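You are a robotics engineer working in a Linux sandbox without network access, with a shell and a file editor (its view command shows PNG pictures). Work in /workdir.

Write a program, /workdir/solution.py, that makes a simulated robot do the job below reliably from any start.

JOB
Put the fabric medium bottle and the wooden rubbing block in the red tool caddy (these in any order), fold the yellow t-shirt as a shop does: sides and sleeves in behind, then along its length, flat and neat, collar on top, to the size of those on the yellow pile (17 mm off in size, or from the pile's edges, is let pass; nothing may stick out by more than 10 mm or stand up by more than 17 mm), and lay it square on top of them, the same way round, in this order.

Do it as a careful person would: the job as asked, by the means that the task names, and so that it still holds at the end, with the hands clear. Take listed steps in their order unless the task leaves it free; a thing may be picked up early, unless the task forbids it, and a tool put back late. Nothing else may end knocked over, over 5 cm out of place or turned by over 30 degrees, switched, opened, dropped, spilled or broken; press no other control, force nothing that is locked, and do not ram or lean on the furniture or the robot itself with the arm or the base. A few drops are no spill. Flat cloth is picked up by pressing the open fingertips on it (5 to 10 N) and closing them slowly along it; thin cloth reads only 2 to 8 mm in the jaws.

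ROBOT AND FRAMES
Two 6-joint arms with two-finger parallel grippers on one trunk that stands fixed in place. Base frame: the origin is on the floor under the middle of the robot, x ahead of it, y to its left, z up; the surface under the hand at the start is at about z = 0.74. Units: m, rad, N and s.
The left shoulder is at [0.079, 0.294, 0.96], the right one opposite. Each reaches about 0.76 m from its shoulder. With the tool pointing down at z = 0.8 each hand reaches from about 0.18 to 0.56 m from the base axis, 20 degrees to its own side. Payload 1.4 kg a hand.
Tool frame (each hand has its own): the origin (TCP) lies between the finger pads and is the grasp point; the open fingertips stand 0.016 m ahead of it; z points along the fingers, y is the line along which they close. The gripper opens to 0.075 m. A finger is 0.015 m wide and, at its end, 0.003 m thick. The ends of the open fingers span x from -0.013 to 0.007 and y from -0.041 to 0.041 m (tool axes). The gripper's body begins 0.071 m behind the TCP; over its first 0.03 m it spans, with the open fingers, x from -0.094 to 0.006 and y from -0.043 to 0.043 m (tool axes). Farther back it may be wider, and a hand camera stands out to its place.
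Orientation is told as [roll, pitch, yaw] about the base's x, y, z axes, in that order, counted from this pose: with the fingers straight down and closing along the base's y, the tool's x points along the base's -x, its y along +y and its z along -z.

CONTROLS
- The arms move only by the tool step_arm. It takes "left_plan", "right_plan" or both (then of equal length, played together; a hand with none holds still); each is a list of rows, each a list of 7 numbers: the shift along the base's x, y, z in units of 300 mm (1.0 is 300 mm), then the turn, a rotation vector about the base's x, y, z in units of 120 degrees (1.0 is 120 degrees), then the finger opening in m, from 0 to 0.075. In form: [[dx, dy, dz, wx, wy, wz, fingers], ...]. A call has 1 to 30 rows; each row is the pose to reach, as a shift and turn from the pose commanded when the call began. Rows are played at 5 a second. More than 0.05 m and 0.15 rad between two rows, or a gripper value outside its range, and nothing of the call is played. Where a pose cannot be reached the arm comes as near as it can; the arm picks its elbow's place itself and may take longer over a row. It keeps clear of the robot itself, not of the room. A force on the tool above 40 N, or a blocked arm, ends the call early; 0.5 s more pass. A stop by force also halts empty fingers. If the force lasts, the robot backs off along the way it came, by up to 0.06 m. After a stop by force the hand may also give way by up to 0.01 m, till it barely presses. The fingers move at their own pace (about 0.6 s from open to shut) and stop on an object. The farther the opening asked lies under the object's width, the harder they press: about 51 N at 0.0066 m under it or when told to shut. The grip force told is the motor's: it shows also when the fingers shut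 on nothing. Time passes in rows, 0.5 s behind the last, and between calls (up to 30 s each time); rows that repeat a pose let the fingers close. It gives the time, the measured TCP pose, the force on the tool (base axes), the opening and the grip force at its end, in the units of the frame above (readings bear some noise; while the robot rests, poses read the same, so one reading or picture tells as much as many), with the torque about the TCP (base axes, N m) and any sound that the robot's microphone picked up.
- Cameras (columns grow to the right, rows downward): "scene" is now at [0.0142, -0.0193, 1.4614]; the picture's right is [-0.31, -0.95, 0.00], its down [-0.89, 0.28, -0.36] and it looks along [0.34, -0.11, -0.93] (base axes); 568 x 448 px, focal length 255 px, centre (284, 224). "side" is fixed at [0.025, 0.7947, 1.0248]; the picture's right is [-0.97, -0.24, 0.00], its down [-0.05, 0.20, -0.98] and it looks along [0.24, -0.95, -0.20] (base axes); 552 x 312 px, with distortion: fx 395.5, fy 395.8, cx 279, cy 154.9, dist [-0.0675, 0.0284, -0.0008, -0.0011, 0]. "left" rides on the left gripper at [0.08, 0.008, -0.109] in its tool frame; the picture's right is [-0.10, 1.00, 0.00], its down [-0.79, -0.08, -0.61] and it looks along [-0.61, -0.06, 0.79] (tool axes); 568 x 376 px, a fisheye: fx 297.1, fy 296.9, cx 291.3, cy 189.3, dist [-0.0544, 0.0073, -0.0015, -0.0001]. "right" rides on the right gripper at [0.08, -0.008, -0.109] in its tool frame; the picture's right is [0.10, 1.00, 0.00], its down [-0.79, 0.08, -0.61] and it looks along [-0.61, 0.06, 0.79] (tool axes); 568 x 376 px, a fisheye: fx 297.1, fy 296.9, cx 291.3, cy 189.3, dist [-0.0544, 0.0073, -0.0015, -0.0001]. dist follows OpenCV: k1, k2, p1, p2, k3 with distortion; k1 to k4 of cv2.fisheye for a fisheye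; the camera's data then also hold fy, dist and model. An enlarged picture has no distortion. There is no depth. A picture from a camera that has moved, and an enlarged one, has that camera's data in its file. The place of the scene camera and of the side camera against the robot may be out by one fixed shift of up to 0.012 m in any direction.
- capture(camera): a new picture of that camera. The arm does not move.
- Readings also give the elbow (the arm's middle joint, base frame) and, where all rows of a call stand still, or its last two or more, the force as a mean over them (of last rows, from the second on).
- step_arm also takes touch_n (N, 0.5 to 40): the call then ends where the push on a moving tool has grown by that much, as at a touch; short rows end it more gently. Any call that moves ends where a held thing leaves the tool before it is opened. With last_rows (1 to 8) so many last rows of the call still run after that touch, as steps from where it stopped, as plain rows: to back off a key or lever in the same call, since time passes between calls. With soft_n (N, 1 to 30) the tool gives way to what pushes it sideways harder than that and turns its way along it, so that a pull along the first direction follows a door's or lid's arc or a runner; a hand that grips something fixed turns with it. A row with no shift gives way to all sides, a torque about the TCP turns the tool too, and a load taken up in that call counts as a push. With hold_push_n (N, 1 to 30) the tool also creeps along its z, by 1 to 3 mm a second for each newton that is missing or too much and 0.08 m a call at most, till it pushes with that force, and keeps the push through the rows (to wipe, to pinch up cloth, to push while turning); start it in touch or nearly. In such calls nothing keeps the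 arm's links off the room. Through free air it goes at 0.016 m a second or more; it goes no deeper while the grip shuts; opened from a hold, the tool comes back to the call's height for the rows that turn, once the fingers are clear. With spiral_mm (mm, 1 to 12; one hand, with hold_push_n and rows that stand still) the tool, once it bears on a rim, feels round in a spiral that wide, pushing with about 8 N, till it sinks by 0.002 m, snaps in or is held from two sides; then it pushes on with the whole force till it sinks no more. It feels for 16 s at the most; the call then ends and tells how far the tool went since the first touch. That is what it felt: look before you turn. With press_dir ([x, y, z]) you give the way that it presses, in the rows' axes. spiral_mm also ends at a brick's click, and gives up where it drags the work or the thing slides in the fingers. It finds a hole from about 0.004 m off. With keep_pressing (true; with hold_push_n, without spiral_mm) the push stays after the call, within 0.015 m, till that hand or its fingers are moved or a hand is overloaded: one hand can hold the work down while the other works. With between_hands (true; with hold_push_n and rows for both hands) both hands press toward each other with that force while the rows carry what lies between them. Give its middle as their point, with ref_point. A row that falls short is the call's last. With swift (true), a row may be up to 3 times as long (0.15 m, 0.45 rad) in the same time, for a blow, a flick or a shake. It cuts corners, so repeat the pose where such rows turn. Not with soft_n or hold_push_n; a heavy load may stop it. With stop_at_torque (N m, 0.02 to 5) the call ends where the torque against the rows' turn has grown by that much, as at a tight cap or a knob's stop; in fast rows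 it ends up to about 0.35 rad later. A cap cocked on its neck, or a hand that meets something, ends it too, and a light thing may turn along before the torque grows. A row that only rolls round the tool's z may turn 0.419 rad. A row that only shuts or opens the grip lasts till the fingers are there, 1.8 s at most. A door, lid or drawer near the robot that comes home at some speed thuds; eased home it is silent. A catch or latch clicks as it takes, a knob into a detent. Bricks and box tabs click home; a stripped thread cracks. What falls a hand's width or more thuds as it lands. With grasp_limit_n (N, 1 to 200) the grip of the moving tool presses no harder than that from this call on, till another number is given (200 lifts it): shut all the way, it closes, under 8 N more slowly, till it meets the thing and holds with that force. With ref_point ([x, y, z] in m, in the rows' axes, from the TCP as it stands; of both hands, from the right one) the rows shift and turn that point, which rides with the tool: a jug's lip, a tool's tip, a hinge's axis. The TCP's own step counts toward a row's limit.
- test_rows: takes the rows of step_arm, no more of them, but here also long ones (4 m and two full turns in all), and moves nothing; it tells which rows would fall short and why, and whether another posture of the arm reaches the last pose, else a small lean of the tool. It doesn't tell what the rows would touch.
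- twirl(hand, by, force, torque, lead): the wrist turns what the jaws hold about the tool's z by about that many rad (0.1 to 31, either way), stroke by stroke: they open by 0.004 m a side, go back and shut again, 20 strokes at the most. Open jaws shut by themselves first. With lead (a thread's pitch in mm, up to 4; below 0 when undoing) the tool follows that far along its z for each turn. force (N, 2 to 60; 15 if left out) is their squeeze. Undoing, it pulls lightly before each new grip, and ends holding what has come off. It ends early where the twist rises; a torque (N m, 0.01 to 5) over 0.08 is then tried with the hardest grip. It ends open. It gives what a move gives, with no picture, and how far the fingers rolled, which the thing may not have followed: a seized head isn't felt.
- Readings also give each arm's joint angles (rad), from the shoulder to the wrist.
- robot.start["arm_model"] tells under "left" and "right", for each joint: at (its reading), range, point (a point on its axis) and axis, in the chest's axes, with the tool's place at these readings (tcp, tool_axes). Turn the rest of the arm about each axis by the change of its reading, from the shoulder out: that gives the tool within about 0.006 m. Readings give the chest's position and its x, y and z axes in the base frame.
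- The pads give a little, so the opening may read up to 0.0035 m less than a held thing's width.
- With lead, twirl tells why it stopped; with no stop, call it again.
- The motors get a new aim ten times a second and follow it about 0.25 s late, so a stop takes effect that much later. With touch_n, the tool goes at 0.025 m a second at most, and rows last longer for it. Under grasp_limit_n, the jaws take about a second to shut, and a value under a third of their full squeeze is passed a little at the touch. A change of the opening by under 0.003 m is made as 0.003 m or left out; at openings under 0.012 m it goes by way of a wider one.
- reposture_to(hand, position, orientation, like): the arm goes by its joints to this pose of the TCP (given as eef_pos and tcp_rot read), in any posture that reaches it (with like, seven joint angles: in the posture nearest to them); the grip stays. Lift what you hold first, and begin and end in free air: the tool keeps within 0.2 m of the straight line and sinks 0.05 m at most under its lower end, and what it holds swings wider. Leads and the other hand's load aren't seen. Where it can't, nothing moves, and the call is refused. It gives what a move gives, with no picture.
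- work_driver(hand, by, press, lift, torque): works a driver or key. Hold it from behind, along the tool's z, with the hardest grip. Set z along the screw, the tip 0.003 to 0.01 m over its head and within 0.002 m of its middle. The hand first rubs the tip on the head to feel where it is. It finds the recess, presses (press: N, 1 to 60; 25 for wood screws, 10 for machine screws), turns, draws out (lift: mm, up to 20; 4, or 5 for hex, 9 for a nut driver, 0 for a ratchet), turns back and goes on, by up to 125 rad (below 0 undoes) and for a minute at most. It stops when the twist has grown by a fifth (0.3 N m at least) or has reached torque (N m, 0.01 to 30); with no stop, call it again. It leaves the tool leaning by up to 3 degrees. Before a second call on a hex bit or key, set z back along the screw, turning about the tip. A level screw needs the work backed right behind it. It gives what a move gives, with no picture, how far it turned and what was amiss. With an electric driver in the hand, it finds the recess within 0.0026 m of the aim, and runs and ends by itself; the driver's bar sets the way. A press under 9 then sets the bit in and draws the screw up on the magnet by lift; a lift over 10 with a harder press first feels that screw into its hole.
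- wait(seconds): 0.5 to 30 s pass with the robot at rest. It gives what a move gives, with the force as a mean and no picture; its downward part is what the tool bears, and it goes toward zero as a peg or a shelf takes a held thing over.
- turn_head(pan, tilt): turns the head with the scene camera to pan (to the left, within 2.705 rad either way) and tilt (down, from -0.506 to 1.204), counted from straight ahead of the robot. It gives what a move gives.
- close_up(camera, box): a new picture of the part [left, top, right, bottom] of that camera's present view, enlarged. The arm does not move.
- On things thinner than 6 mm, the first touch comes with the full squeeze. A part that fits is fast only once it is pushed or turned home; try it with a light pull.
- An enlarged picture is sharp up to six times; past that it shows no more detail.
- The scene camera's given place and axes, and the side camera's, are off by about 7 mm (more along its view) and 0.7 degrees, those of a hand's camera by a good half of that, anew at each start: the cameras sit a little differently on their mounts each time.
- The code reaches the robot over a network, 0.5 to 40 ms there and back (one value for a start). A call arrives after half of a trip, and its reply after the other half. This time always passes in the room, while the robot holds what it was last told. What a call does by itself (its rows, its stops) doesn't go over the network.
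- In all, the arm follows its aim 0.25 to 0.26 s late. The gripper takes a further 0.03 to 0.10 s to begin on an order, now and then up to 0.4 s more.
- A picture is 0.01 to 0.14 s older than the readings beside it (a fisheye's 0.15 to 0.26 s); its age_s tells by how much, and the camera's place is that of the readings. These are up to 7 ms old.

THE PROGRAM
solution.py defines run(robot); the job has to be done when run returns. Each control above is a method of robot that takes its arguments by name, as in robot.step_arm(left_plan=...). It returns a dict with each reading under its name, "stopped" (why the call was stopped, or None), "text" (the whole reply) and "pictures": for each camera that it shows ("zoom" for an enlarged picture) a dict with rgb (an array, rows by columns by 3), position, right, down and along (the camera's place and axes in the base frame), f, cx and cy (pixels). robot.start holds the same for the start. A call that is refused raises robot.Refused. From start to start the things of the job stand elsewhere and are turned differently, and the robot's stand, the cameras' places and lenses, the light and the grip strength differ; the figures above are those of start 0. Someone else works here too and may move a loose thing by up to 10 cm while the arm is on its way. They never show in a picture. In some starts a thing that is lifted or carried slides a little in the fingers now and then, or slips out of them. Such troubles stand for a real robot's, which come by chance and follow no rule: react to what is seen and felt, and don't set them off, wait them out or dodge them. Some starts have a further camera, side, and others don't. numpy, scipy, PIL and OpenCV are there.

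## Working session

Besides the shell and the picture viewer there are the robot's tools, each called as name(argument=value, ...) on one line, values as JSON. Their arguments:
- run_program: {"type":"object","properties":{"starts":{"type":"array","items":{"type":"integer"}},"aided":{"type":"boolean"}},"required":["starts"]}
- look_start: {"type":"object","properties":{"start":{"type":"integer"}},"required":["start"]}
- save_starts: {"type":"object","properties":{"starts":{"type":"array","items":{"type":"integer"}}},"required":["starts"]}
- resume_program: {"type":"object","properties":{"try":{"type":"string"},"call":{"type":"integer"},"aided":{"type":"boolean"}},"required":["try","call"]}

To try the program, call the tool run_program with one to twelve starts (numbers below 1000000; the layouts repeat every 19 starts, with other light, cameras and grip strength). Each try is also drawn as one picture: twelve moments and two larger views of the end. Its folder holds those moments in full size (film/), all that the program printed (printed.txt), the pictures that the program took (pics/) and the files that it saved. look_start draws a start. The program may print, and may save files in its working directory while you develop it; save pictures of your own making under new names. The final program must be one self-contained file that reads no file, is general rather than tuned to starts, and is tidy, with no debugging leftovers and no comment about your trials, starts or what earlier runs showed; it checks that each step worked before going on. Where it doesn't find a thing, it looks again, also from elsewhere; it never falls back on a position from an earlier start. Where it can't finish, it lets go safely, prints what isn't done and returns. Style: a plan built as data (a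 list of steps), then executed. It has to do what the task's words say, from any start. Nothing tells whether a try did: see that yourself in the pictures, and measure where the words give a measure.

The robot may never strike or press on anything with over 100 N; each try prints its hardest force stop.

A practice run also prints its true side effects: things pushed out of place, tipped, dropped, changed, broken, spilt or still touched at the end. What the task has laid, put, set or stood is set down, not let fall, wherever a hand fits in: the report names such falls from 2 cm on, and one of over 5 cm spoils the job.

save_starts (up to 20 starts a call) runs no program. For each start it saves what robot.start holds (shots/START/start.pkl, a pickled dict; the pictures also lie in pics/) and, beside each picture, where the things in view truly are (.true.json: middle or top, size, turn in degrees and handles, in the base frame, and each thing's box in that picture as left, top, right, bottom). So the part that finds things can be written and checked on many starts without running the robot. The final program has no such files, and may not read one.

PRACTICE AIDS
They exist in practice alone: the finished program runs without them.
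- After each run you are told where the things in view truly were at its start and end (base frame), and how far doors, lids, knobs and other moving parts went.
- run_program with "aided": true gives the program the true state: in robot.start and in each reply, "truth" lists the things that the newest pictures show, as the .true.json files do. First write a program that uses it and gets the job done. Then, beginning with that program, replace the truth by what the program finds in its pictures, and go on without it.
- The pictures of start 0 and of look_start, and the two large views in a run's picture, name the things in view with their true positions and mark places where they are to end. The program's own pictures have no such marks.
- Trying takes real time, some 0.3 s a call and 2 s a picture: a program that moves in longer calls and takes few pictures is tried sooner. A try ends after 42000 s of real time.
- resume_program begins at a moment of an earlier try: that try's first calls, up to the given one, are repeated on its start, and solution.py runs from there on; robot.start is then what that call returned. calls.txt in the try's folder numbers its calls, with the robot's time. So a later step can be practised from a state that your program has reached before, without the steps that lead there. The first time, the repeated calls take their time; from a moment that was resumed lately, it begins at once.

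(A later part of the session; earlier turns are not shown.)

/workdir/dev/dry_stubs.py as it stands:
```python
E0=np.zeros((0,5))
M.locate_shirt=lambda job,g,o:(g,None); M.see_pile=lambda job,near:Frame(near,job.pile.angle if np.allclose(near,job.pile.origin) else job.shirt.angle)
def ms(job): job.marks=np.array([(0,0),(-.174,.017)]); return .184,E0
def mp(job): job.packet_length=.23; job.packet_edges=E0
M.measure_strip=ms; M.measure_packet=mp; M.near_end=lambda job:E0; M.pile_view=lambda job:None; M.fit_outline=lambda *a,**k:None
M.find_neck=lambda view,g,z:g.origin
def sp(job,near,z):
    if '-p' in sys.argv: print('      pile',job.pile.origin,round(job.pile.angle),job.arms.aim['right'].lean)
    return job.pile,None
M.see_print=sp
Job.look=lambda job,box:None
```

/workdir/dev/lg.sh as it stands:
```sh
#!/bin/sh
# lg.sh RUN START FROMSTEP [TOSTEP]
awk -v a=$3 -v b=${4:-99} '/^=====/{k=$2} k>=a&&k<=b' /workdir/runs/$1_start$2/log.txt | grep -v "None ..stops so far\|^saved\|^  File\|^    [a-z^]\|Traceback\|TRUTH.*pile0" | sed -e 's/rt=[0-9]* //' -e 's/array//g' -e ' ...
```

```bash
cd /workdir; W=260 dev/lg.sh 036 10 10 | head -80; W=260 dev/lg.sh 036 7 10 | head -80
```

```text
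===== 10 slide the pile back to its place
#218 look<see_print close_up
#220 t=254.9 move<push_pile n=24 R p=[0.3477 0.0327 0.8608] e=[-4 2 1] lean=[89 -1 -2] F=[-4.9, -9.1, -1.1] w=0.075 g=0.0
#221 t=255.6 settle<push_pile n=1 R p=[0.3521 0.0317 0.8612] e=[-2 2 1] lean=[89 -1 -3] F=[-2.1, -2.2, 1.0] w=0.075 g=0.1
#222 t=257.1 push_pile<return_pile n=5 R p=[0.3504 0.0288 0.7635] e=[-3 -1 4] lean=[89 -2 -2] F=[-0.5, -0.8, 2.1] w=0.075 g=0.0
#223 t=258.3 touch_down<push_pile n=3 R p=[0.3519 0.0303 0.7568] e=[-2 0 6] lean=[89 -2 -3] F=[-2.9, -2.3, 2.0] w=0.075 g=0.1
#224 t=259.4 touch_down<push_pile n=3 R p=[0.3524 0.0308 0.7519] e=[-1 1 6] lean=[89 -2 -3] F=[-0.5, 0.0, 2.5] w=0.075 g=0.1
#225 t=260.6 touch_down<push_pile n=3 R p=[0.3523 0.03 0.7466] e=[-1 0 6] lean=[89 -2 -3] F=[-0.6, -0.1, 2.8] w=0.075 g=0.0
#226 t=261.7 touch_down<push_pile n=3 R p=[0.3525 0.0307 0.7415] e=[-1 1 6] lean=[89 -2 -3] F=[-1.0, -0.9, 2.9] w=0.075 g=0.0
#227 t=262.8 touch_down<push_pile n=3 R p=[0.3521 0.0303 0.7389] e=[-2 0 6] lean=[89 -2 -3] F=[-4.1, -6.7, 7.0] w=0.075 g=0.1
#228 t=264.0 touch_down<push_pile n=3 R p=[0.3521 0.0303 0.7392] e=[-2 0 6] lean=[89 -2 -3] F=[-3.9, -5.8, 6.3] w=0.075 g=0.0
#229 t=267.3 push_pile<return_pile n=14 R p=[ 0.3486 -0.2206 0.7468] e=[-4 2 0] lean=[93 -5 1] F=[3.4, 3.6, -1.8] w=0.075 g=0.1
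#230 t=268.1 settle<push_pile n=1 R p=[ 0.3542 -0.2216 0.7474] e=[-1 2 0] lean=[94 -5 0] F=[-2.3, 0.4, 1.0] w=0.075 g=0.1
#231 t=268.8 push_pile<return_pile n=1 R p=[ 0.3568 -0.1977 0.7583] e=[ 3 1 -1] lean=[95 -5 0] F=[-1.2, -0.6, -2.1] w=0.075 g=0.0
#233 t=275.2 move<park n=28 R p=[ 0.4194 -0.4169 1.2753] e=[-1 3 -5] lean=[-13 79 0] F=[0.6, -1.7, -2.1] w=0.045 g=0.0
#234 t=275.9 park<push_pile reposture_to {'hand': 'right', 'position': [0.4046476003193155, -0.4091734537632215, 1.2978077201072509], 'orientation': [1.942890293094024e-16, -1.3962634015954636, -0.2617993877991496], 'like': [-0.346, -0.279, 0.0, 1.349, 0.698, 
#235 look<see_print close_up
PILE Frame(origin=([ 0.3516, -0.3235]), angle=np.float64(2.232334740579765)) Frame(origin=([ 0.3674, -0.5476]), angle=np.float64(-5.588072874012696))
HOOK home
#236 return_pile close_up
#237 t=277.1 return_pile wait {'seconds': 0.5}
TRUTH home yellow t-shirt {'centre': [0.334, -0.323, 0.792], 'corners': [[0.223, -0.253, 0.789], [0.244, -0.42, 0.789], [0.448, -0.404, 0.811], [0.435, -0.228, 0.793]], 'top_z': 0.813, 'own_corners': [[0.42, -0.294, 0.79], [0.432, -0.341, 0.789], [0.378, -0.26
TRUTH home pile {'centre': [0.354, -0.32, 0.771], 'yaw': -87.0, 'tilt': 0}
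#239 t=282.9 move<push_pile n=25 R p=[ 0.3461 -0.2058 0.862 ] e=[-4 2 2] lean=[ 91 -11 1] F=[-1.8, 0.0, 2.5] w=0.075 g=0.1
#240 t=283.6 settle<push_pile n=1 R p=[ 0.3501 -0.2075 0.8605] e=[-3 1 1] lean=[ 92 -12 0] F=[-5.6, -2.6, -1.0] w=0.075 g=0.1
#241 t=285.2 push_pile<return_pile n=5 R p=[ 0.3493 -0.2093 0.7626] e=[-4 -1 3] lean=[ 92 -12 1] F=[-0.8, 0.1, 2.1] w=0.075 g=0.1
#242 t=286.3 touch_down<push_pile n=3 R p=[ 0.3518 -0.2077 0.7566] e=[-1 1 6] lean=[ 92 -12 0] F=[-0.9, 1.0, 2.8] w=0.075 g=0.1
#243 t=287.4 touch_down<push_pile n=3 R p=[ 0.3514 -0.2081 0.7508] e=[-2 0 6] lean=[ 92 -12 0] F=[-0.7, 0.3, 2.4] w=0.075 g=0.0
#244 t=288.6 touch_down<push_pile n=3 R p=[ 0.3511 -0.2076 0.7456] e=[-2 1 6] lean=[ 92 -12 0] F=[-0.9, -0.1, 3.0] w=0.075 g=0.1
#245 t=289.7 touch_down<push_pile n=3 R p=[ 0.3513 -0.2081 0.7405] e=[-2 0 6] lean=[ 92 -12 0] F=[-0.5, -0.1, 1.9] w=0.075 g=0.0
#246 t=290.9 touch_down<push_pile n=3 R p=[ 0.3517 -0.2084 0.7371] e=[-1 0 6] lean=[ 92 -12 0] F=[-4.5, -0.7, 8.8] w=0.0747 g=0.1
#247 t=292.0 touch_down<push_pile n=3 R p=[ 0.3518 -0.2086 0.7374] e=[-1 0 6] lean=[ 92 -12 0] F=[-4.4, -0.1, 5.4] w=0.0747 g=0.0
#248 t=294.2 push_pile<return_pile n=8 R p=[ 0.3509 -0.3538 0.748 ] e=[-5 2 3] lean=[ 94 -11 0] F=[-0.9, 1.0, -1.3] w=0.075 g=0.0
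#249 t=294.9 settle<push_pile n=1 R p=[ 0.3586 -0.3548 0.7487] e=[-2 2 3] lean=[ 95 -11 0] F=[-4.4, 2.4, 2.1] w=0.075 g=0.1
#250 t=295.6 push_pile<return_pile n=1 R p=[ 0.3602 -0.3314 0.7588] e=[2 1 1] lean=[ 96 -12 0] F=[0.3, -0.2, -3.4] w=0.075 g=0.1
#252 t=302.2 move<park n=29 R p=[ 0.419 -0.4156 1.2782] e=[-1 4 -2] lean=[-13 79 0] F=[2.5, -0.9, 6.1] w=0.045 g=0.0
#253 t=302.9 park<push_pile reposture_to {'hand': 'right', 'position': [0.4046476003193155, -0.4091734537632215, 1.2978077201072509], 'orientation': [1.942890293094024e-16, -1.3962634015954636, -0.2617993877991496], 'like': [-0.346, -0.274, 0.0, 1.335, 0.707, 
#254 look<see_print close_up
PILE Frame(origin=([ 0.3576, -0.4516]), angle=np.float64(2.7059935805175344)) Frame(origin=([ 0.3674, -0.5476]), angle=np.float64(-5.588072874012696))
HOOK home
#255 return_pile close_up
#256 t=304.1 return_pile wait {'seconds': 0.5}
TRUTH home yellow t-shirt {'centre': [0.339, -0.452, 0.792], 'corners': [[0.228, -0.382, 0.79], [0.251, -0.549, 0.789], [0.454, -0.532, 0.811], [0.44, -0.356, 0.792]], 'top_z': 0.813, 'own_corners': [[0.425, -0.422, 0.79], [0.438, -0.469, 0.789], [0.383, -0.39
TRUTH home pile {'centre': [0.359, -0.449, 0.771], 'yaw': -87.0, 'tilt': 0}
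#258 t=309.9 move<push_pile n=25 R p=[ 0.3498 -0.3337 0.8609] e=[-5 2 1] lean=[ 92 -11 1] F=[-0.1, 0.2, 1.3] w=0.075 g=0.0
#259 t=310.6 settle<push_pile n=1 R p=[ 0.3567 -0.3361 0.86 ] e=[-2 1 0] lean=[ 92 -12 0] F=[-5.1, 0.0, 0.1] w=0.075 g=0.1
#260 t=312.2 push_pile<return_pile n=5 R p=[ 0.3551 -0.3358 0.7619] e=[-4 1 2] lean=[ 92 -12 1] F=[-0.1, 0.4, 2.5] w=0.075 g=0.1
#261 t=313.3 touch_down<push_pile n=3 R p=[ 0.3576 -0.3353 0.7557] e=[-1 2 6] lean=[ 92 -12 0] F=[-0.9, 1.3, 2.3] w=0.075 g=0.1
#262 t=314.5 touch_down<push_pile n=3 R p=[ 0.3574 -0.3356 0.7501] e=[-1 1 6] lean=[ 92 -12 0] F=[-1.3, -0.5, 1.9] w=0.075 g=0.0
#263 t=315.6 touch_down<push_pile n=3 R p=[ 0.3571 -0.3355 0.7452] e=[-2 1 6] lean=[ 92 -12 0] F=[-0.6, 0.5, 2.8] w=0.075 g=0.1
#264 t=316.8 touch_down<push_pile n=3 R p=[ 0.3577 -0.3356 0.7403] e=[-1 1 6] lean=[ 92 -12 0] F=[-1.1, 0.3, 3.1] w=0.075 g=0.0
#265 t=317.9 touch_down<push_pile n=3 R p=[ 0.3578 -0.3366 0.7381] e=[-1 0 6] lean=[ 92 -12 0] F=[-2.6, 2.5, 11.2] w=0.0747 g=0.1
#266 t=319.1 touch_down<push_pile n=3 R p=[ 0.358 -0.3366 0.7387] e=[-1 0 6] lean=[ 92 -12 0] F=[-1.2, 2.2, 5.9] w=0.0747 g=0.1
#267 t=320.8 push_pile<return_pile n=6 R p=[ 0.3476 -0.4447 0.7534] e=[-6 1 7] lean=[100 -12 1] F=[-3.9, 3.8, 8.6] w=0.075 g=0.3
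#268 t=321.5 settle<push_pile n=1 R p=[ 0.3495 -0.4463 0.7529] e=[-9 1 6] lean=[100 -12 1] F=[-4.8, 3.6, 6.5] w=0.075 g=0.6
#269 t=322.3 push_pile<return_pile n=1 R p=[ 0.3556 -0.4232 0.7629] e=[2 0 4] lean=[102 -12 0] F=[4.6, -1.2, -2.3] w=0.075 g=0.1
#271 t=326.4 move<park n=17 R p=[ 0.3811 -0.4228 1.0545] e=[-3 -1 1] lean=[49 29 -6] F=[0.6, -0.2, -3.1] w=0.045 g=0.0
#272 t=330.2 move<park n=16 R p=[ 0.419 -0.4145 1.2794] e=[-1 5 -1] lean=[-13 79 -1] F=[2.2, -1.6, 5.2] w=0.045 g=0.0
#273 t=330.9 park<push_pile reposture_to {'hand': 'right', 'position': [0.4046476003193155, -0.4091734537632215, 1.2978077201072509], 'orientation': [1.942890293094024e-16, -1.3962634015954636, -0.2617993877991496], 'like': [-0.342, -0.271, 0.0, 1.325, 0.714, 
#274 look<see_print close_up
PILE Frame(origin=([ 0.3643, -0.5392]), angle=np.float64(2.6091550804406354)) Frame(origin=([ 0.3674, -0.5476]), angle=np.float64(-5.588072874012696))
HOOK home
#275 return_pile close_up
#276 t=332.1 return_pile wait {'seconds': 0.5}
TRUTH home yellow t-shirt {'centre': [0.346, -0.54, 0.792], 'corners': [[0.241, -0.463, 0.785], [0.257, -0.637, 0.789], [0.46, -0.621, 0.811], [0.447, -0.445, 0.792]], 'top_z': 0.813, 'own_corners': [[0.432, -0.511, 0.79], [0.444, -0.558, 0.789], [0.39, -0.479
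TRUTH home pile {'centre': [0.366, -0.537, 0.771], 'yaw': -87.0, 'tilt': 0}
errors {'left': ([ 6.4, -10.4, -6.7, 0.9, -0.4, 0.3, 3.4, -0.8, 0. ]), 'right': ([ 5. , -3.9, -5.6, 0.2, 0.2, -0.5, 3.4, 1.8, -0.1])}
TRUTH (last seen) yellow t-shirt {'centre': [0.346, -0.54, 0.792], 'corners': [[0.241, -0.463, 0.785], [0.257, -0.637, 0.789], [0.46, -0.621, 0.811], [0.447, -0.445, 0.792]], 'top_z': 0.813, 'own_corners': [[0.432, -0.511, 0.79], [0.444, -0.558, 0.789], [0.39,
TRUTH (last seen) pile {'centre': [0.366, -0.537, 0.771], 'yaw': -87.0, 'tilt': 0}
===== 10 slide the pile back to its place
#222 look<see_print close_up
#224 t=268.1 move<push_pile n=24 R p=[0.3533 0.0333 0.8612] e=[-5 0 1] lean=[87 -2 -2] F=[-0.1, 1.1, 2.1] w=0.0748 g=0.1
#225 t=268.8 settle<push_pile n=1 R p=[0.3592 0.0342 0.8605] e=[-3 1 0] lean=[88 -1 -3] F=[-7.6, -8.7, -1.7] w=0.0748 g=0.0
#226 t=270.4 push_pile<return_pile n=5 R p=[0.3585 0.0328 0.7625] e=[-3 -1 3] lean=[88 -2 -2] F=[-0.6, -0.5, 2.3] w=0.0748 g=0.1
#227 t=271.5 touch_down<push_pile n=3 R p=[0.3594 0.0345 0.7571] e=[-3 1 6] lean=[88 -2 -3] F=[0.3, 0.1, 3.0] w=0.0748 g=0.1
#228 t=272.7 touch_down<push_pile n=3 R p=[0.36 0.0347 0.7524] e=[-2 1 6] lean=[88 -1 -3] F=[-0.5, -0.7, 2.4] w=0.0748 g=0.1
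#229 t=273.8 touch_down<push_pile n=3 R p=[0.3594 0.0343 0.7464] e=[-3 1 6] lean=[88 -2 -3] F=[-0.9, -0.2, 2.6] w=0.0748 g=0.0
#230 t=274.9 touch_down<push_pile n=3 R p=[0.3595 0.0338 0.742 ] e=[-3 0 6] lean=[88 -2 -3] F=[-6.1, -6.0, 4.6] w=0.0748 g=0.3
#231 t=276.1 touch_down<push_pile n=3 R p=[0.3595 0.0337 0.7416] e=[-3 0 6] lean=[88 -2 -3] F=[-4.4, -3.9, 7.4] w=0.0748 g=0.0
#232 t=279.5 push_pile<return_pile n=14 R p=[ 0.3584 -0.216 0.7489] e=[-4 4 -1] lean=[104 -5 1] F=[3.5, 3.2, -3.0] w=0.0748 g=0.0
#233 t=280.2 settle<push_pile n=1 R p=[ 0.3608 -0.2181 0.7493] e=[-4 4 0] lean=[105 -5 1] F=[-2.2, 0.4, -1.1] w=0.0748 g=0.1
#234 t=281.0 push_pile<return_pile n=1 R p=[ 0.3618 -0.1958 0.7614] e=[3 2 0] lean=[107 -6 0] F=[0.4, 1.1, -3.2] w=0.0748 g=0.0
#236 t=287.6 move<park n=29 R p=[ 0.4206 -0.4182 1.2754] e=[ 1 2 -5] lean=[-14 79 -1] F=[-1.2, -1.7, -2.1] w=0.0449 g=0.0
#237 t=288.4 park<push_pile reposture_to {'hand': 'right', 'position': [0.41726372401375295, -0.40688531498819697, 1.2736667909596784], 'orientation': [1.942890293094024e-16, -1.3962634015954636, -0.2617993877991496], 'like': [-0.314, -0.304, 0.0, 1.492, 0.578
#238 look<see_print close_up
PILE Frame(origin=([ 0.3906, -0.3176]), angle=np.float64(15.994811661595419)) Frame(origin=([ 0.4388, -0.5877]), angle=np.float64(-4.794043766342233))
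HOOK home
#239 return_pile close_up
#240 t=289.6 return_pile wait {'seconds': 0.5}
TRUTH home yellow t-shirt {'centre': [0.369, -0.32, 0.792], 'corners': [[0.251, -0.271, 0.781], [0.302, -0.43, 0.79], [0.504, -0.358, 0.803], [0.441, -0.202, 0.8]], 'top_z': 0.813, 'own_corners': [[0.447, -0.266, 0.789], [0.469, -0.314, 0.791], [0.378, -0.241,
TRUTH home pile {'centre': [0.393, -0.312, 0.771], 'yaw': -73.0, 'tilt': 0}
#242 t=295.9 move<push_pile n=27 R p=[ 0.3566 -0.2053 0.8604] e=[-5 0 0] lean=[105 -11 1] F=[-0.9, 0.3, 1.7] w=0.0748 g=0.1
#243 t=296.6 settle<push_pile n=1 R p=[ 0.3633 -0.2048 0.8604] e=[-2 1 0] lean=[105 -11 0] F=[-4.8, -2.6, -0.4] w=0.0748 g=0.2
#244 t=298.2 push_pile<return_pile n=5 R p=[ 0.3625 -0.2043 0.7616] e=[-2 1 2] lean=[106 -12 1] F=[0.4, -0.9, 2.7] w=0.0748 g=0.0
#245 t=299.3 touch_down<push_pile n=3 R p=[ 0.3647 -0.2028 0.7556] e=[0 3 6] lean=[106 -11 0] F=[-0.2, 0.0, 3.0] w=0.0748 g=0.0
#246 t=300.5 touch_down<push_pile n=3 R p=[ 0.3644 -0.2026 0.75 ] e=[-1 3 6] lean=[106 -11 0] F=[-1.2, 0.6, 3.1] w=0.0748 g=0.0
#247 t=301.6 touch_down<push_pile n=3 R p=[ 0.3648 -0.2028 0.745 ] e=[0 3 6] lean=[106 -11 0] F=[-0.9, 0.3, 4.0] w=0.0748 g=0.1
#248 t=302.8 touch_down<push_pile n=3 R p=[ 0.3643 -0.2028 0.7393] e=[-1 3 6] lean=[106 -11 0] F=[-0.9, 0.1, 2.1] w=0.0748 g=0.1
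#249 t=303.9 touch_down<push_pile n=3 R p=[ 0.364 -0.2034 0.7368] e=[-1 2 6] lean=[106 -12 0] F=[-3.2, 1.9, 11.2] w=0.0746 g=0.0
#250 t=305.1 touch_down<push_pile n=3 R p=[ 0.3642 -0.2033 0.7373] e=[-1 2 6] lean=[106 -12 0] F=[-0.3, 3.3, 5.4] w=0.0748 g=0.0
#251 t=307.8 push_pile<return_pile n=11 R p=[ 0.4226 -0.3884 0.7542] e=[0 6 9] lean=[ 97 -11 0] F=[-6.3, 6.7, 13.8] w=0.0748 g=0.0
#252 t=308.6 settle<push_pile n=1 R p=[ 0.4235 -0.3926 0.7543] e=[1 5 9] lean=[ 97 -12 0] F=[-5.4, 8.3, 14.3] w=0.0748 g=0.1
#253 t=309.3 push_pile<return_pile n=1 R p=[ 0.4229 -0.3726 0.7616] e=[4 0 4] lean=[ 98 -12 0] F=[5.7, -0.1, -2.8] w=0.0748 g=0.1
#255 t=315.9 move<park n=29 R p=[ 0.4219 -0.4132 1.2805] e=[2 7 1] lean=[-13 79 0] F=[1.7, -1.7, 5.8] w=0.0449 g=0.2
#256 t=316.6 park<push_pile reposture_to {'hand': 'right', 'position': [0.41726372401375295, -0.40688531498819697, 1.2736667909596784], 'orientation': [1.942890293094024e-16, -1.3962634015954636, -0.2617993877991496], 'like': [-0.302, -0.29, 0.0, 1.456, 0.602,
#257 look<see_print close_up
PILE Frame(origin=([ 0.4405, -0.4881]), angle=np.float64(10.804691140703325)) Frame(origin=([ 0.4388, -0.5877]), angle=np.float64(-4.794043766342233))
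HOOK home
#258 return_pile close_up
#259 t=317.8 return_pile wait {'seconds': 0.5}
TRUTH home yellow t-shirt {'centre': [0.418, -0.489, 0.792], 'corners': [[0.304, -0.43, 0.781], [0.342, -0.594, 0.79], [0.549, -0.539, 0.803], [0.5, -0.378, 0.8]], 'top_z': 0.813, 'own_corners': [[0.5, -0.442, 0.789], [0.518, -0.492, 0.791], [0.434, -0.412, 0.
TRUTH home pile {'centre': [0.443, -0.483, 0.771], 'yaw': -78.0, 'tilt': 0}
#261 t=324.3 move<push_pile n=28 R p=[ 0.4142 -0.3705 0.8569] e=[-7 3 -3] lean=[100 -11 1] F=[3.9, 0.4, 0.8] w=0.0748 g=0.1
#262 t=325.0 settle<push_pile n=1 R p=[ 0.4265 -0.3738 0.8601] e=[0 2 0] lean=[100 -12 0] F=[-5.7, 0.4, -0.8] w=0.0748 g=0.0
#263 t=326.6 push_pile<return_pile n=5 R p=[ 0.4245 -0.3745 0.7599] e=[-2 1 0] lean=[100 -12 1] F=[0.2, 1.5, 2.6] w=0.0748 g=0.0
#264 t=327.7 touch_down<push_pile n=3 R p=[ 0.427 -0.3739 0.7542] e=[0 2 6] lean=[100 -12 0] F=[-0.5, 0.2, 3.1] w=0.0748 g=0.0
#265 t=328.8 touch_down<push_pile n=3 R p=[ 0.4266 -0.3745 0.7476] e=[0 1 6] lean=[100 -12 0] F=[-3.4, 0.2, 1.6] w=0.0748 g=0.1
#266 t=330.0 touch_down<push_pile n=3 R p=[ 0.4268 -0.3747 0.7424] e=[0 1 6] lean=[100 -12 0] F=[-0.3, 0.3, 4.4] w=0.0748 g=0.0
#267 t=331.1 touch_down<push_pile n=3 R p=[ 0.4265 -0.3749 0.7375] e=[0 1 6] lean=[100 -12 0] F=[-0.1, 1.0, 4.6] w=0.0748 g=0.0
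#268 t=332.3 touch_down<push_pile n=3 R p=[ 0.4265 -0.3749 0.737 ] e=[0 1 6] lean=[100 -12 0] F=[-4.7, 2.0, 8.3] w=0.0748 g=0.1
#269 t=334.0 push_pile<return_pile n=6 R p=[ 0.4755 -0.4815 0.7529] e=[11 3 8] lean=[ 83 -12 -2] F=[-4.8, 4.2, 5.4] w=0.0748 g=0.1
#270 t=334.8 settle<push_pile n=1 R p=[ 0.4721 -0.484 0.7525] e=[15 3 8] lean=[ 82 -12 -3] F=[6.5, 4.8, 5.7] w=0.075 g=1.2
#271 t=335.6 push_pile<return_pile n=1 R p=[ 0.4633 -0.4627 0.757 ] e=[2 0 0] lean=[ 82 -12 0] F=[3.1, -0.8, -4.1] w=0.0748 g=0.2
#273 t=342.2 move<park n=29 R p=[ 0.421 -0.4169 1.2783] e=[ 1 3 -2] lean=[-13 79 -1] F=[2.1, -1.3, 4.8] w=0.0449 g=0.0
#274 t=343.0 park<push_pile reposture_to {'hand': 'right', 'position': [0.41726372401375295, -0.40688531498819697, 1.2736667909596784], 'orientation': [1.942890293094024e-16, -1.3962634015954636, -0.2617993877991496], 'like': [-0.319, -0.297, 0.0, 1.473, 0.59,
#275 look<see_print close_up
PILE Frame(origin=([ 0.4561, -0.5796]), angle=np.float64(-2.3200879393588583)) Frame(origin=([ 0.4388, -0.5877]), angle=np.float64(-4.794043766342233))
HOOK home
#276 return_pile close_up
#277 t=344.2 return_pile wait {'seconds': 0.5}
TRUTH home yellow t-shirt {'centre': [0.433, -0.576, 0.792], 'corners': [[0.335, -0.493, 0.781], [0.336, -0.661, 0.79], [0.55, -0.654, 0.803], [0.538, -0.486, 0.8]], 'top_z': 0.813, 'own_corners': [[0.523, -0.548, 0.789], [0.53, -0.601, 0.791], [0.466, -0.504,
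TRUTH home pile {'centre': [0.459, -0.575, 0.771], 'yaw': -91.0, 'tilt': 0}
errors {'left': ([ 8.5, -10.7, -9.2, 1.1, -0.3, -0. , 5.3, 1.2, -0.4]), 'right': ([-13.8, -6.5, -4.3, 0.6, -0.2, -0.1, -1.9, 1.7, -0.7])}
TRUTH (last seen) yellow t-shirt {'centre': [0.433, -0.576, 0.792], 'corners': [[0.335, -0.493, 0.781], [0.336, -0.661, 0.79], [0.55, -0.654, 0.803], [0.538, -0.486, 0.8]], 'top_z': 0.813, 'own_corners': [[0.523, -0.548, 0.789], [0.53, -0.601, 0.791], [0.466, 
TRUTH (last seen) pile {'centre': [0.459, -0.575, 0.771], 'yaw': -91.0, 'tilt': 0}
```

```bash
cd /workdir; time python3 dev/dry.py 12 2 4 10 18
```

```text
== 12 (0.193, -0.24, 0.345, -0.611, 5)
  take_hem        t=10 cpu=0.3 {'slackL': 0.025, 'slackR': 0.095, 'gap': 0.075, 'room': 0.001, 'turn': 0} [ 0.221 -0.148  0.751] [ 0.42 -0.42  1.28] [  0.   0. -16.] [-15.  80.   0.]
  take_shoulder   t=8 cpu=0.2 {'slackL': 0.106, 'slackR': 0.041, 'gap': 0.027, 'room': 0.006, 'turn': 0} [ 0.221 -0.148  0.751] [ 0.585 -0.148  0.741] [  0.   0. -16.] [ 0. 25.  0.]
  fold_sides      t=20 cpu=4.3 {'slackL': 0.022, 'slackR': 0.022, 'gap': 0.004, 'room': 0.006, 'turn': 0}
  fold_length     t=19 cpu=1.0 {'slackL': 0.023, 'slackR': 0.089, 'gap': 0.051, 'room': 0.001, 'turn': 0}
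  push_shirt_out  t=14 cpu=0.4 {'slackL': 0.172, 'slackR': 0.029, 'gap': 0.343, 'room': 0.012, 'turn': 0}
  fetch_pile      t=17 cpu=0.4 {'slackL': 0.172, 'slackR': 0.06, 'gap': 0.334, 'room': 0.074, 'turn': 0} [ 0.35  -0.097] -3
  lay_on_pile     t=21 cpu=1.2 {'slackL': 0.022, 'slackR': 0.097, 'gap': 0.033, 'room': 0.001, 'turn': 0} [ 0.35  -0.097] -3
  return_pile     t=58 cpu=2.0 {'slackL': 0.172, 'slackR': 0.023, 'gap': 0.185, 'room': 0.01, 'turn': 0} [ 0.345 -0.611] 0
== 2 (0.293, -0.29, 0.425, -0.682, 3)
  take_hem        t=24 cpu=0.9 {'slackL': 0.021, 'slackR': 0.095, 'gap': 0.114, 'room': 0.005, 'turn': 0} [ 0.27  -0.131  0.751] [ 0.42 -0.42  1.28] [  0.   0. -13.] [-15.  80.   0.]
  take_shoulder   t=8 cpu=0.2 {'slackL': 0.084, 'slackR': 0.022, 'gap': 0.023, 'room': 0.008, 'turn': 0} [ 0.27  -0.131  0.751] [ 0.634 -0.131  0.742] [  0.   0. -13.] [ 0. 31.  0.]
  fold_sides      t=20 cpu=4.0 {'slackL': 0.023, 'slackR': 0.022, 'gap': 0.004, 'room': 0.009, 'turn': 0}
  fold_length     t=19 cpu=1.1 {'slackL': 0.022, 'slackR': 0.085, 'gap': 0.03, 'room': 0.001, 'turn': 0}
  push_shirt_out  t=14 cpu=0.4 {'slackL': 0.171, 'slackR': 0.029, 'gap': 0.349, 'room': 0.018, 'turn': 0}
  fetch_pile      t=17 cpu=0.5 {'slackL': 0.171, 'slackR': 0.024, 'gap': 0.359, 'room': 0.022, 'turn': 0} [ 0.35  -0.147] -3
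  lay_on_pile     t=22 cpu=1.2 {'slackL': 0.022, 'slackR': 0.097, 'gap': 0.023, 'room': -0.0, 'turn': 0} [ 0.35  -0.147] -3
  return_pile     t=46 cpu=1.6 {'slackL': 0.171, 'slackR': 0.042, 'gap': 0.221, 'room': 0.004, 'turn': 0} [ 0.425 -0.682] 8
== 4 (0.343, -0.14, 0.444, -0.469, -2)
  take_hem        t=10 cpu=0.8 {'slackL': 0.022, 'slackR': 0.095, 'gap': 0.236, 'room': 0.007, 'turn': 0} [0.239 0.013 0.751] [ 0.42 -0.42  1.28] [  0.   0. -10.] [-15.  80.   0.]
  take_shoulder   t=9 cpu=0.3 {'slackL': 0.205, 'slackR': 0.025, 'gap': 0.026, 'room': 0.009, 'turn': 0} [0.239 0.013 0.751] [0.603 0.013 0.744] [  0.   0. -10.] [ 0. 41.  0.]
  fold_sides      t=20 cpu=4.2 {'slackL': 0.022, 'slackR': 0.022, 'gap': 0.004, 'room': 0.001, 'turn': 0}
  fold_length     t=19 cpu=1.2 {'slackL': 0.022, 'slackR': 0.086, 'gap': 0.052, 'room': 0.008, 'turn': 0}
  push_shirt_out  t=14 cpu=0.5 {'slackL': 0.172, 'slackR': 0.019, 'gap': 0.358, 'room': 0.043, 'turn': 0}
  fetch_pile      t=16 cpu=0.4 {'slackL': 0.172, 'slackR': 0.051, 'gap': 0.332, 'room': 0.08, 'turn': 0} [ 0.358 -0.09 ] -3
  lay_on_pile     t=21 cpu=1.2 {'slackL': 0.022, 'slackR': 0.097, 'gap': 0.045, 'room': -0.002, 'turn': 0} [ 0.358 -0.09 ] -3
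  return_pile     t=39 cpu=1.5 {'slackL': 0.172, 'slackR': 0.026, 'gap': 0.192, 'room': 0.057, 'turn': 0} [ 0.446 -0.467] 5
== 10 (0.243, -0.19, 0.368, -0.542, -5)
  take_hem        t=9 cpu=0.3 {'slackL': 0.045, 'slackR': 0.095, 'gap': 0.139, 'room': 0.004, 'turn': 0} [ 0.257 -0.092  0.751] [ 0.42 -0.42  1.28] [  0.   0. -10.] [-15.  80.   0.]
  take_shoulder   t=8 cpu=0.2 {'slackL': 0.112, 'slackR': 0.023, 'gap': 0.025, 'room': 0.009, 'turn': 0} [ 0.257 -0.092  0.751] [ 0.621 -0.092  0.742] [  0.   0. -10.] [ 0. 31.  0.]
  fold_sides      t=19 cpu=3.9 {'slackL': 0.022, 'slackR': 0.022, 'gap': 0.005, 'room': 0.006, 'turn': 0}
  fold_length     t=19 cpu=1.2 {'slackL': 0.023, 'slackR': 0.089, 'gap': 0.051, 'room': 0.002, 'turn': 0}
  push_shirt_out  t=14 cpu=0.4 {'slackL': 0.172, 'slackR': 0.026, 'gap': 0.343, 'room': 0.012, 'turn': 0}
  fetch_pile      t=17 cpu=0.5 {'slackL': 0.172, 'slackR': 0.08, 'gap': 0.328, 'room': 0.074, 'turn': 0} [ 0.35 -0.09] -3
  lay_on_pile     t=21 cpu=1.2 {'slackL': 0.022, 'slackR': 0.097, 'gap': 0.033, 'room': 0.001, 'turn': 0} [ 0.35 -0.09] -3
  return_pile     t=56 cpu=2.2 {'slackL': 0.172, 'slackR': 0.017, 'gap': 0.185, 'room': 0.034, 'turn': 0} [ 0.368 -0.542] 0
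== 18 (0.193, -0.09, 0.404, -0.485, -1)
  take_hem        t=9 cpu=0.2 {'slackL': 0.15, 'slackR': 0.095, 'gap': 0.203, 'room': 0.003, 'turn': 0} [0.221 0.002 0.751] [ 0.42 -0.42  1.28] [  0.   0. -10.] [-15.  80.   0.]
  take_shoulder   t=9 cpu=0.2 {'slackL': 0.208, 'slackR': 0.024, 'gap': 0.036, 'room': 0.009, 'turn': 0} [0.221 0.002 0.751] [0.585 0.002 0.743] [  0.   0. -10.] [ 0. 35.  0.]
  fold_sides      t=19 cpu=2.8 {'slackL': 0.022, 'slackR': 0.022, 'gap': 0.005, 'room': 0.006, 'turn': 0}
  fold_length     t=19 cpu=1.0 {'slackL': 0.023, 'slackR': 0.089, 'gap': 0.051, 'room': 0.002, 'turn': 0}
  push_shirt_out  t=14 cpu=0.4 {'slackL': 0.172, 'slackR': 0.026, 'gap': 0.343, 'room': 0.012, 'turn': 0}
  fetch_pile      t=16 cpu=0.4 {'slackL': 0.172, 'slackR': 0.079, 'gap': 0.328, 'room': 0.046, 'turn': 0} [ 0.35 -0.09] -3
  lay_on_pile     t=21 cpu=1.2 {'slackL': 0.022, 'slackR': 0.097, 'gap': 0.033, 'room': 0.001, 'turn': 0} [ 0.35 -0.09] -3
  return_pile     t=39 cpu=1.4 {'slackL': 0.172, 'slackR': 0.017, 'gap': 0.185, 'room': 0.057, 'turn': 0} [ 0.405 -0.484] 4
real	0m50.705s
user	0m49.575s
sys	0m0.404s
```

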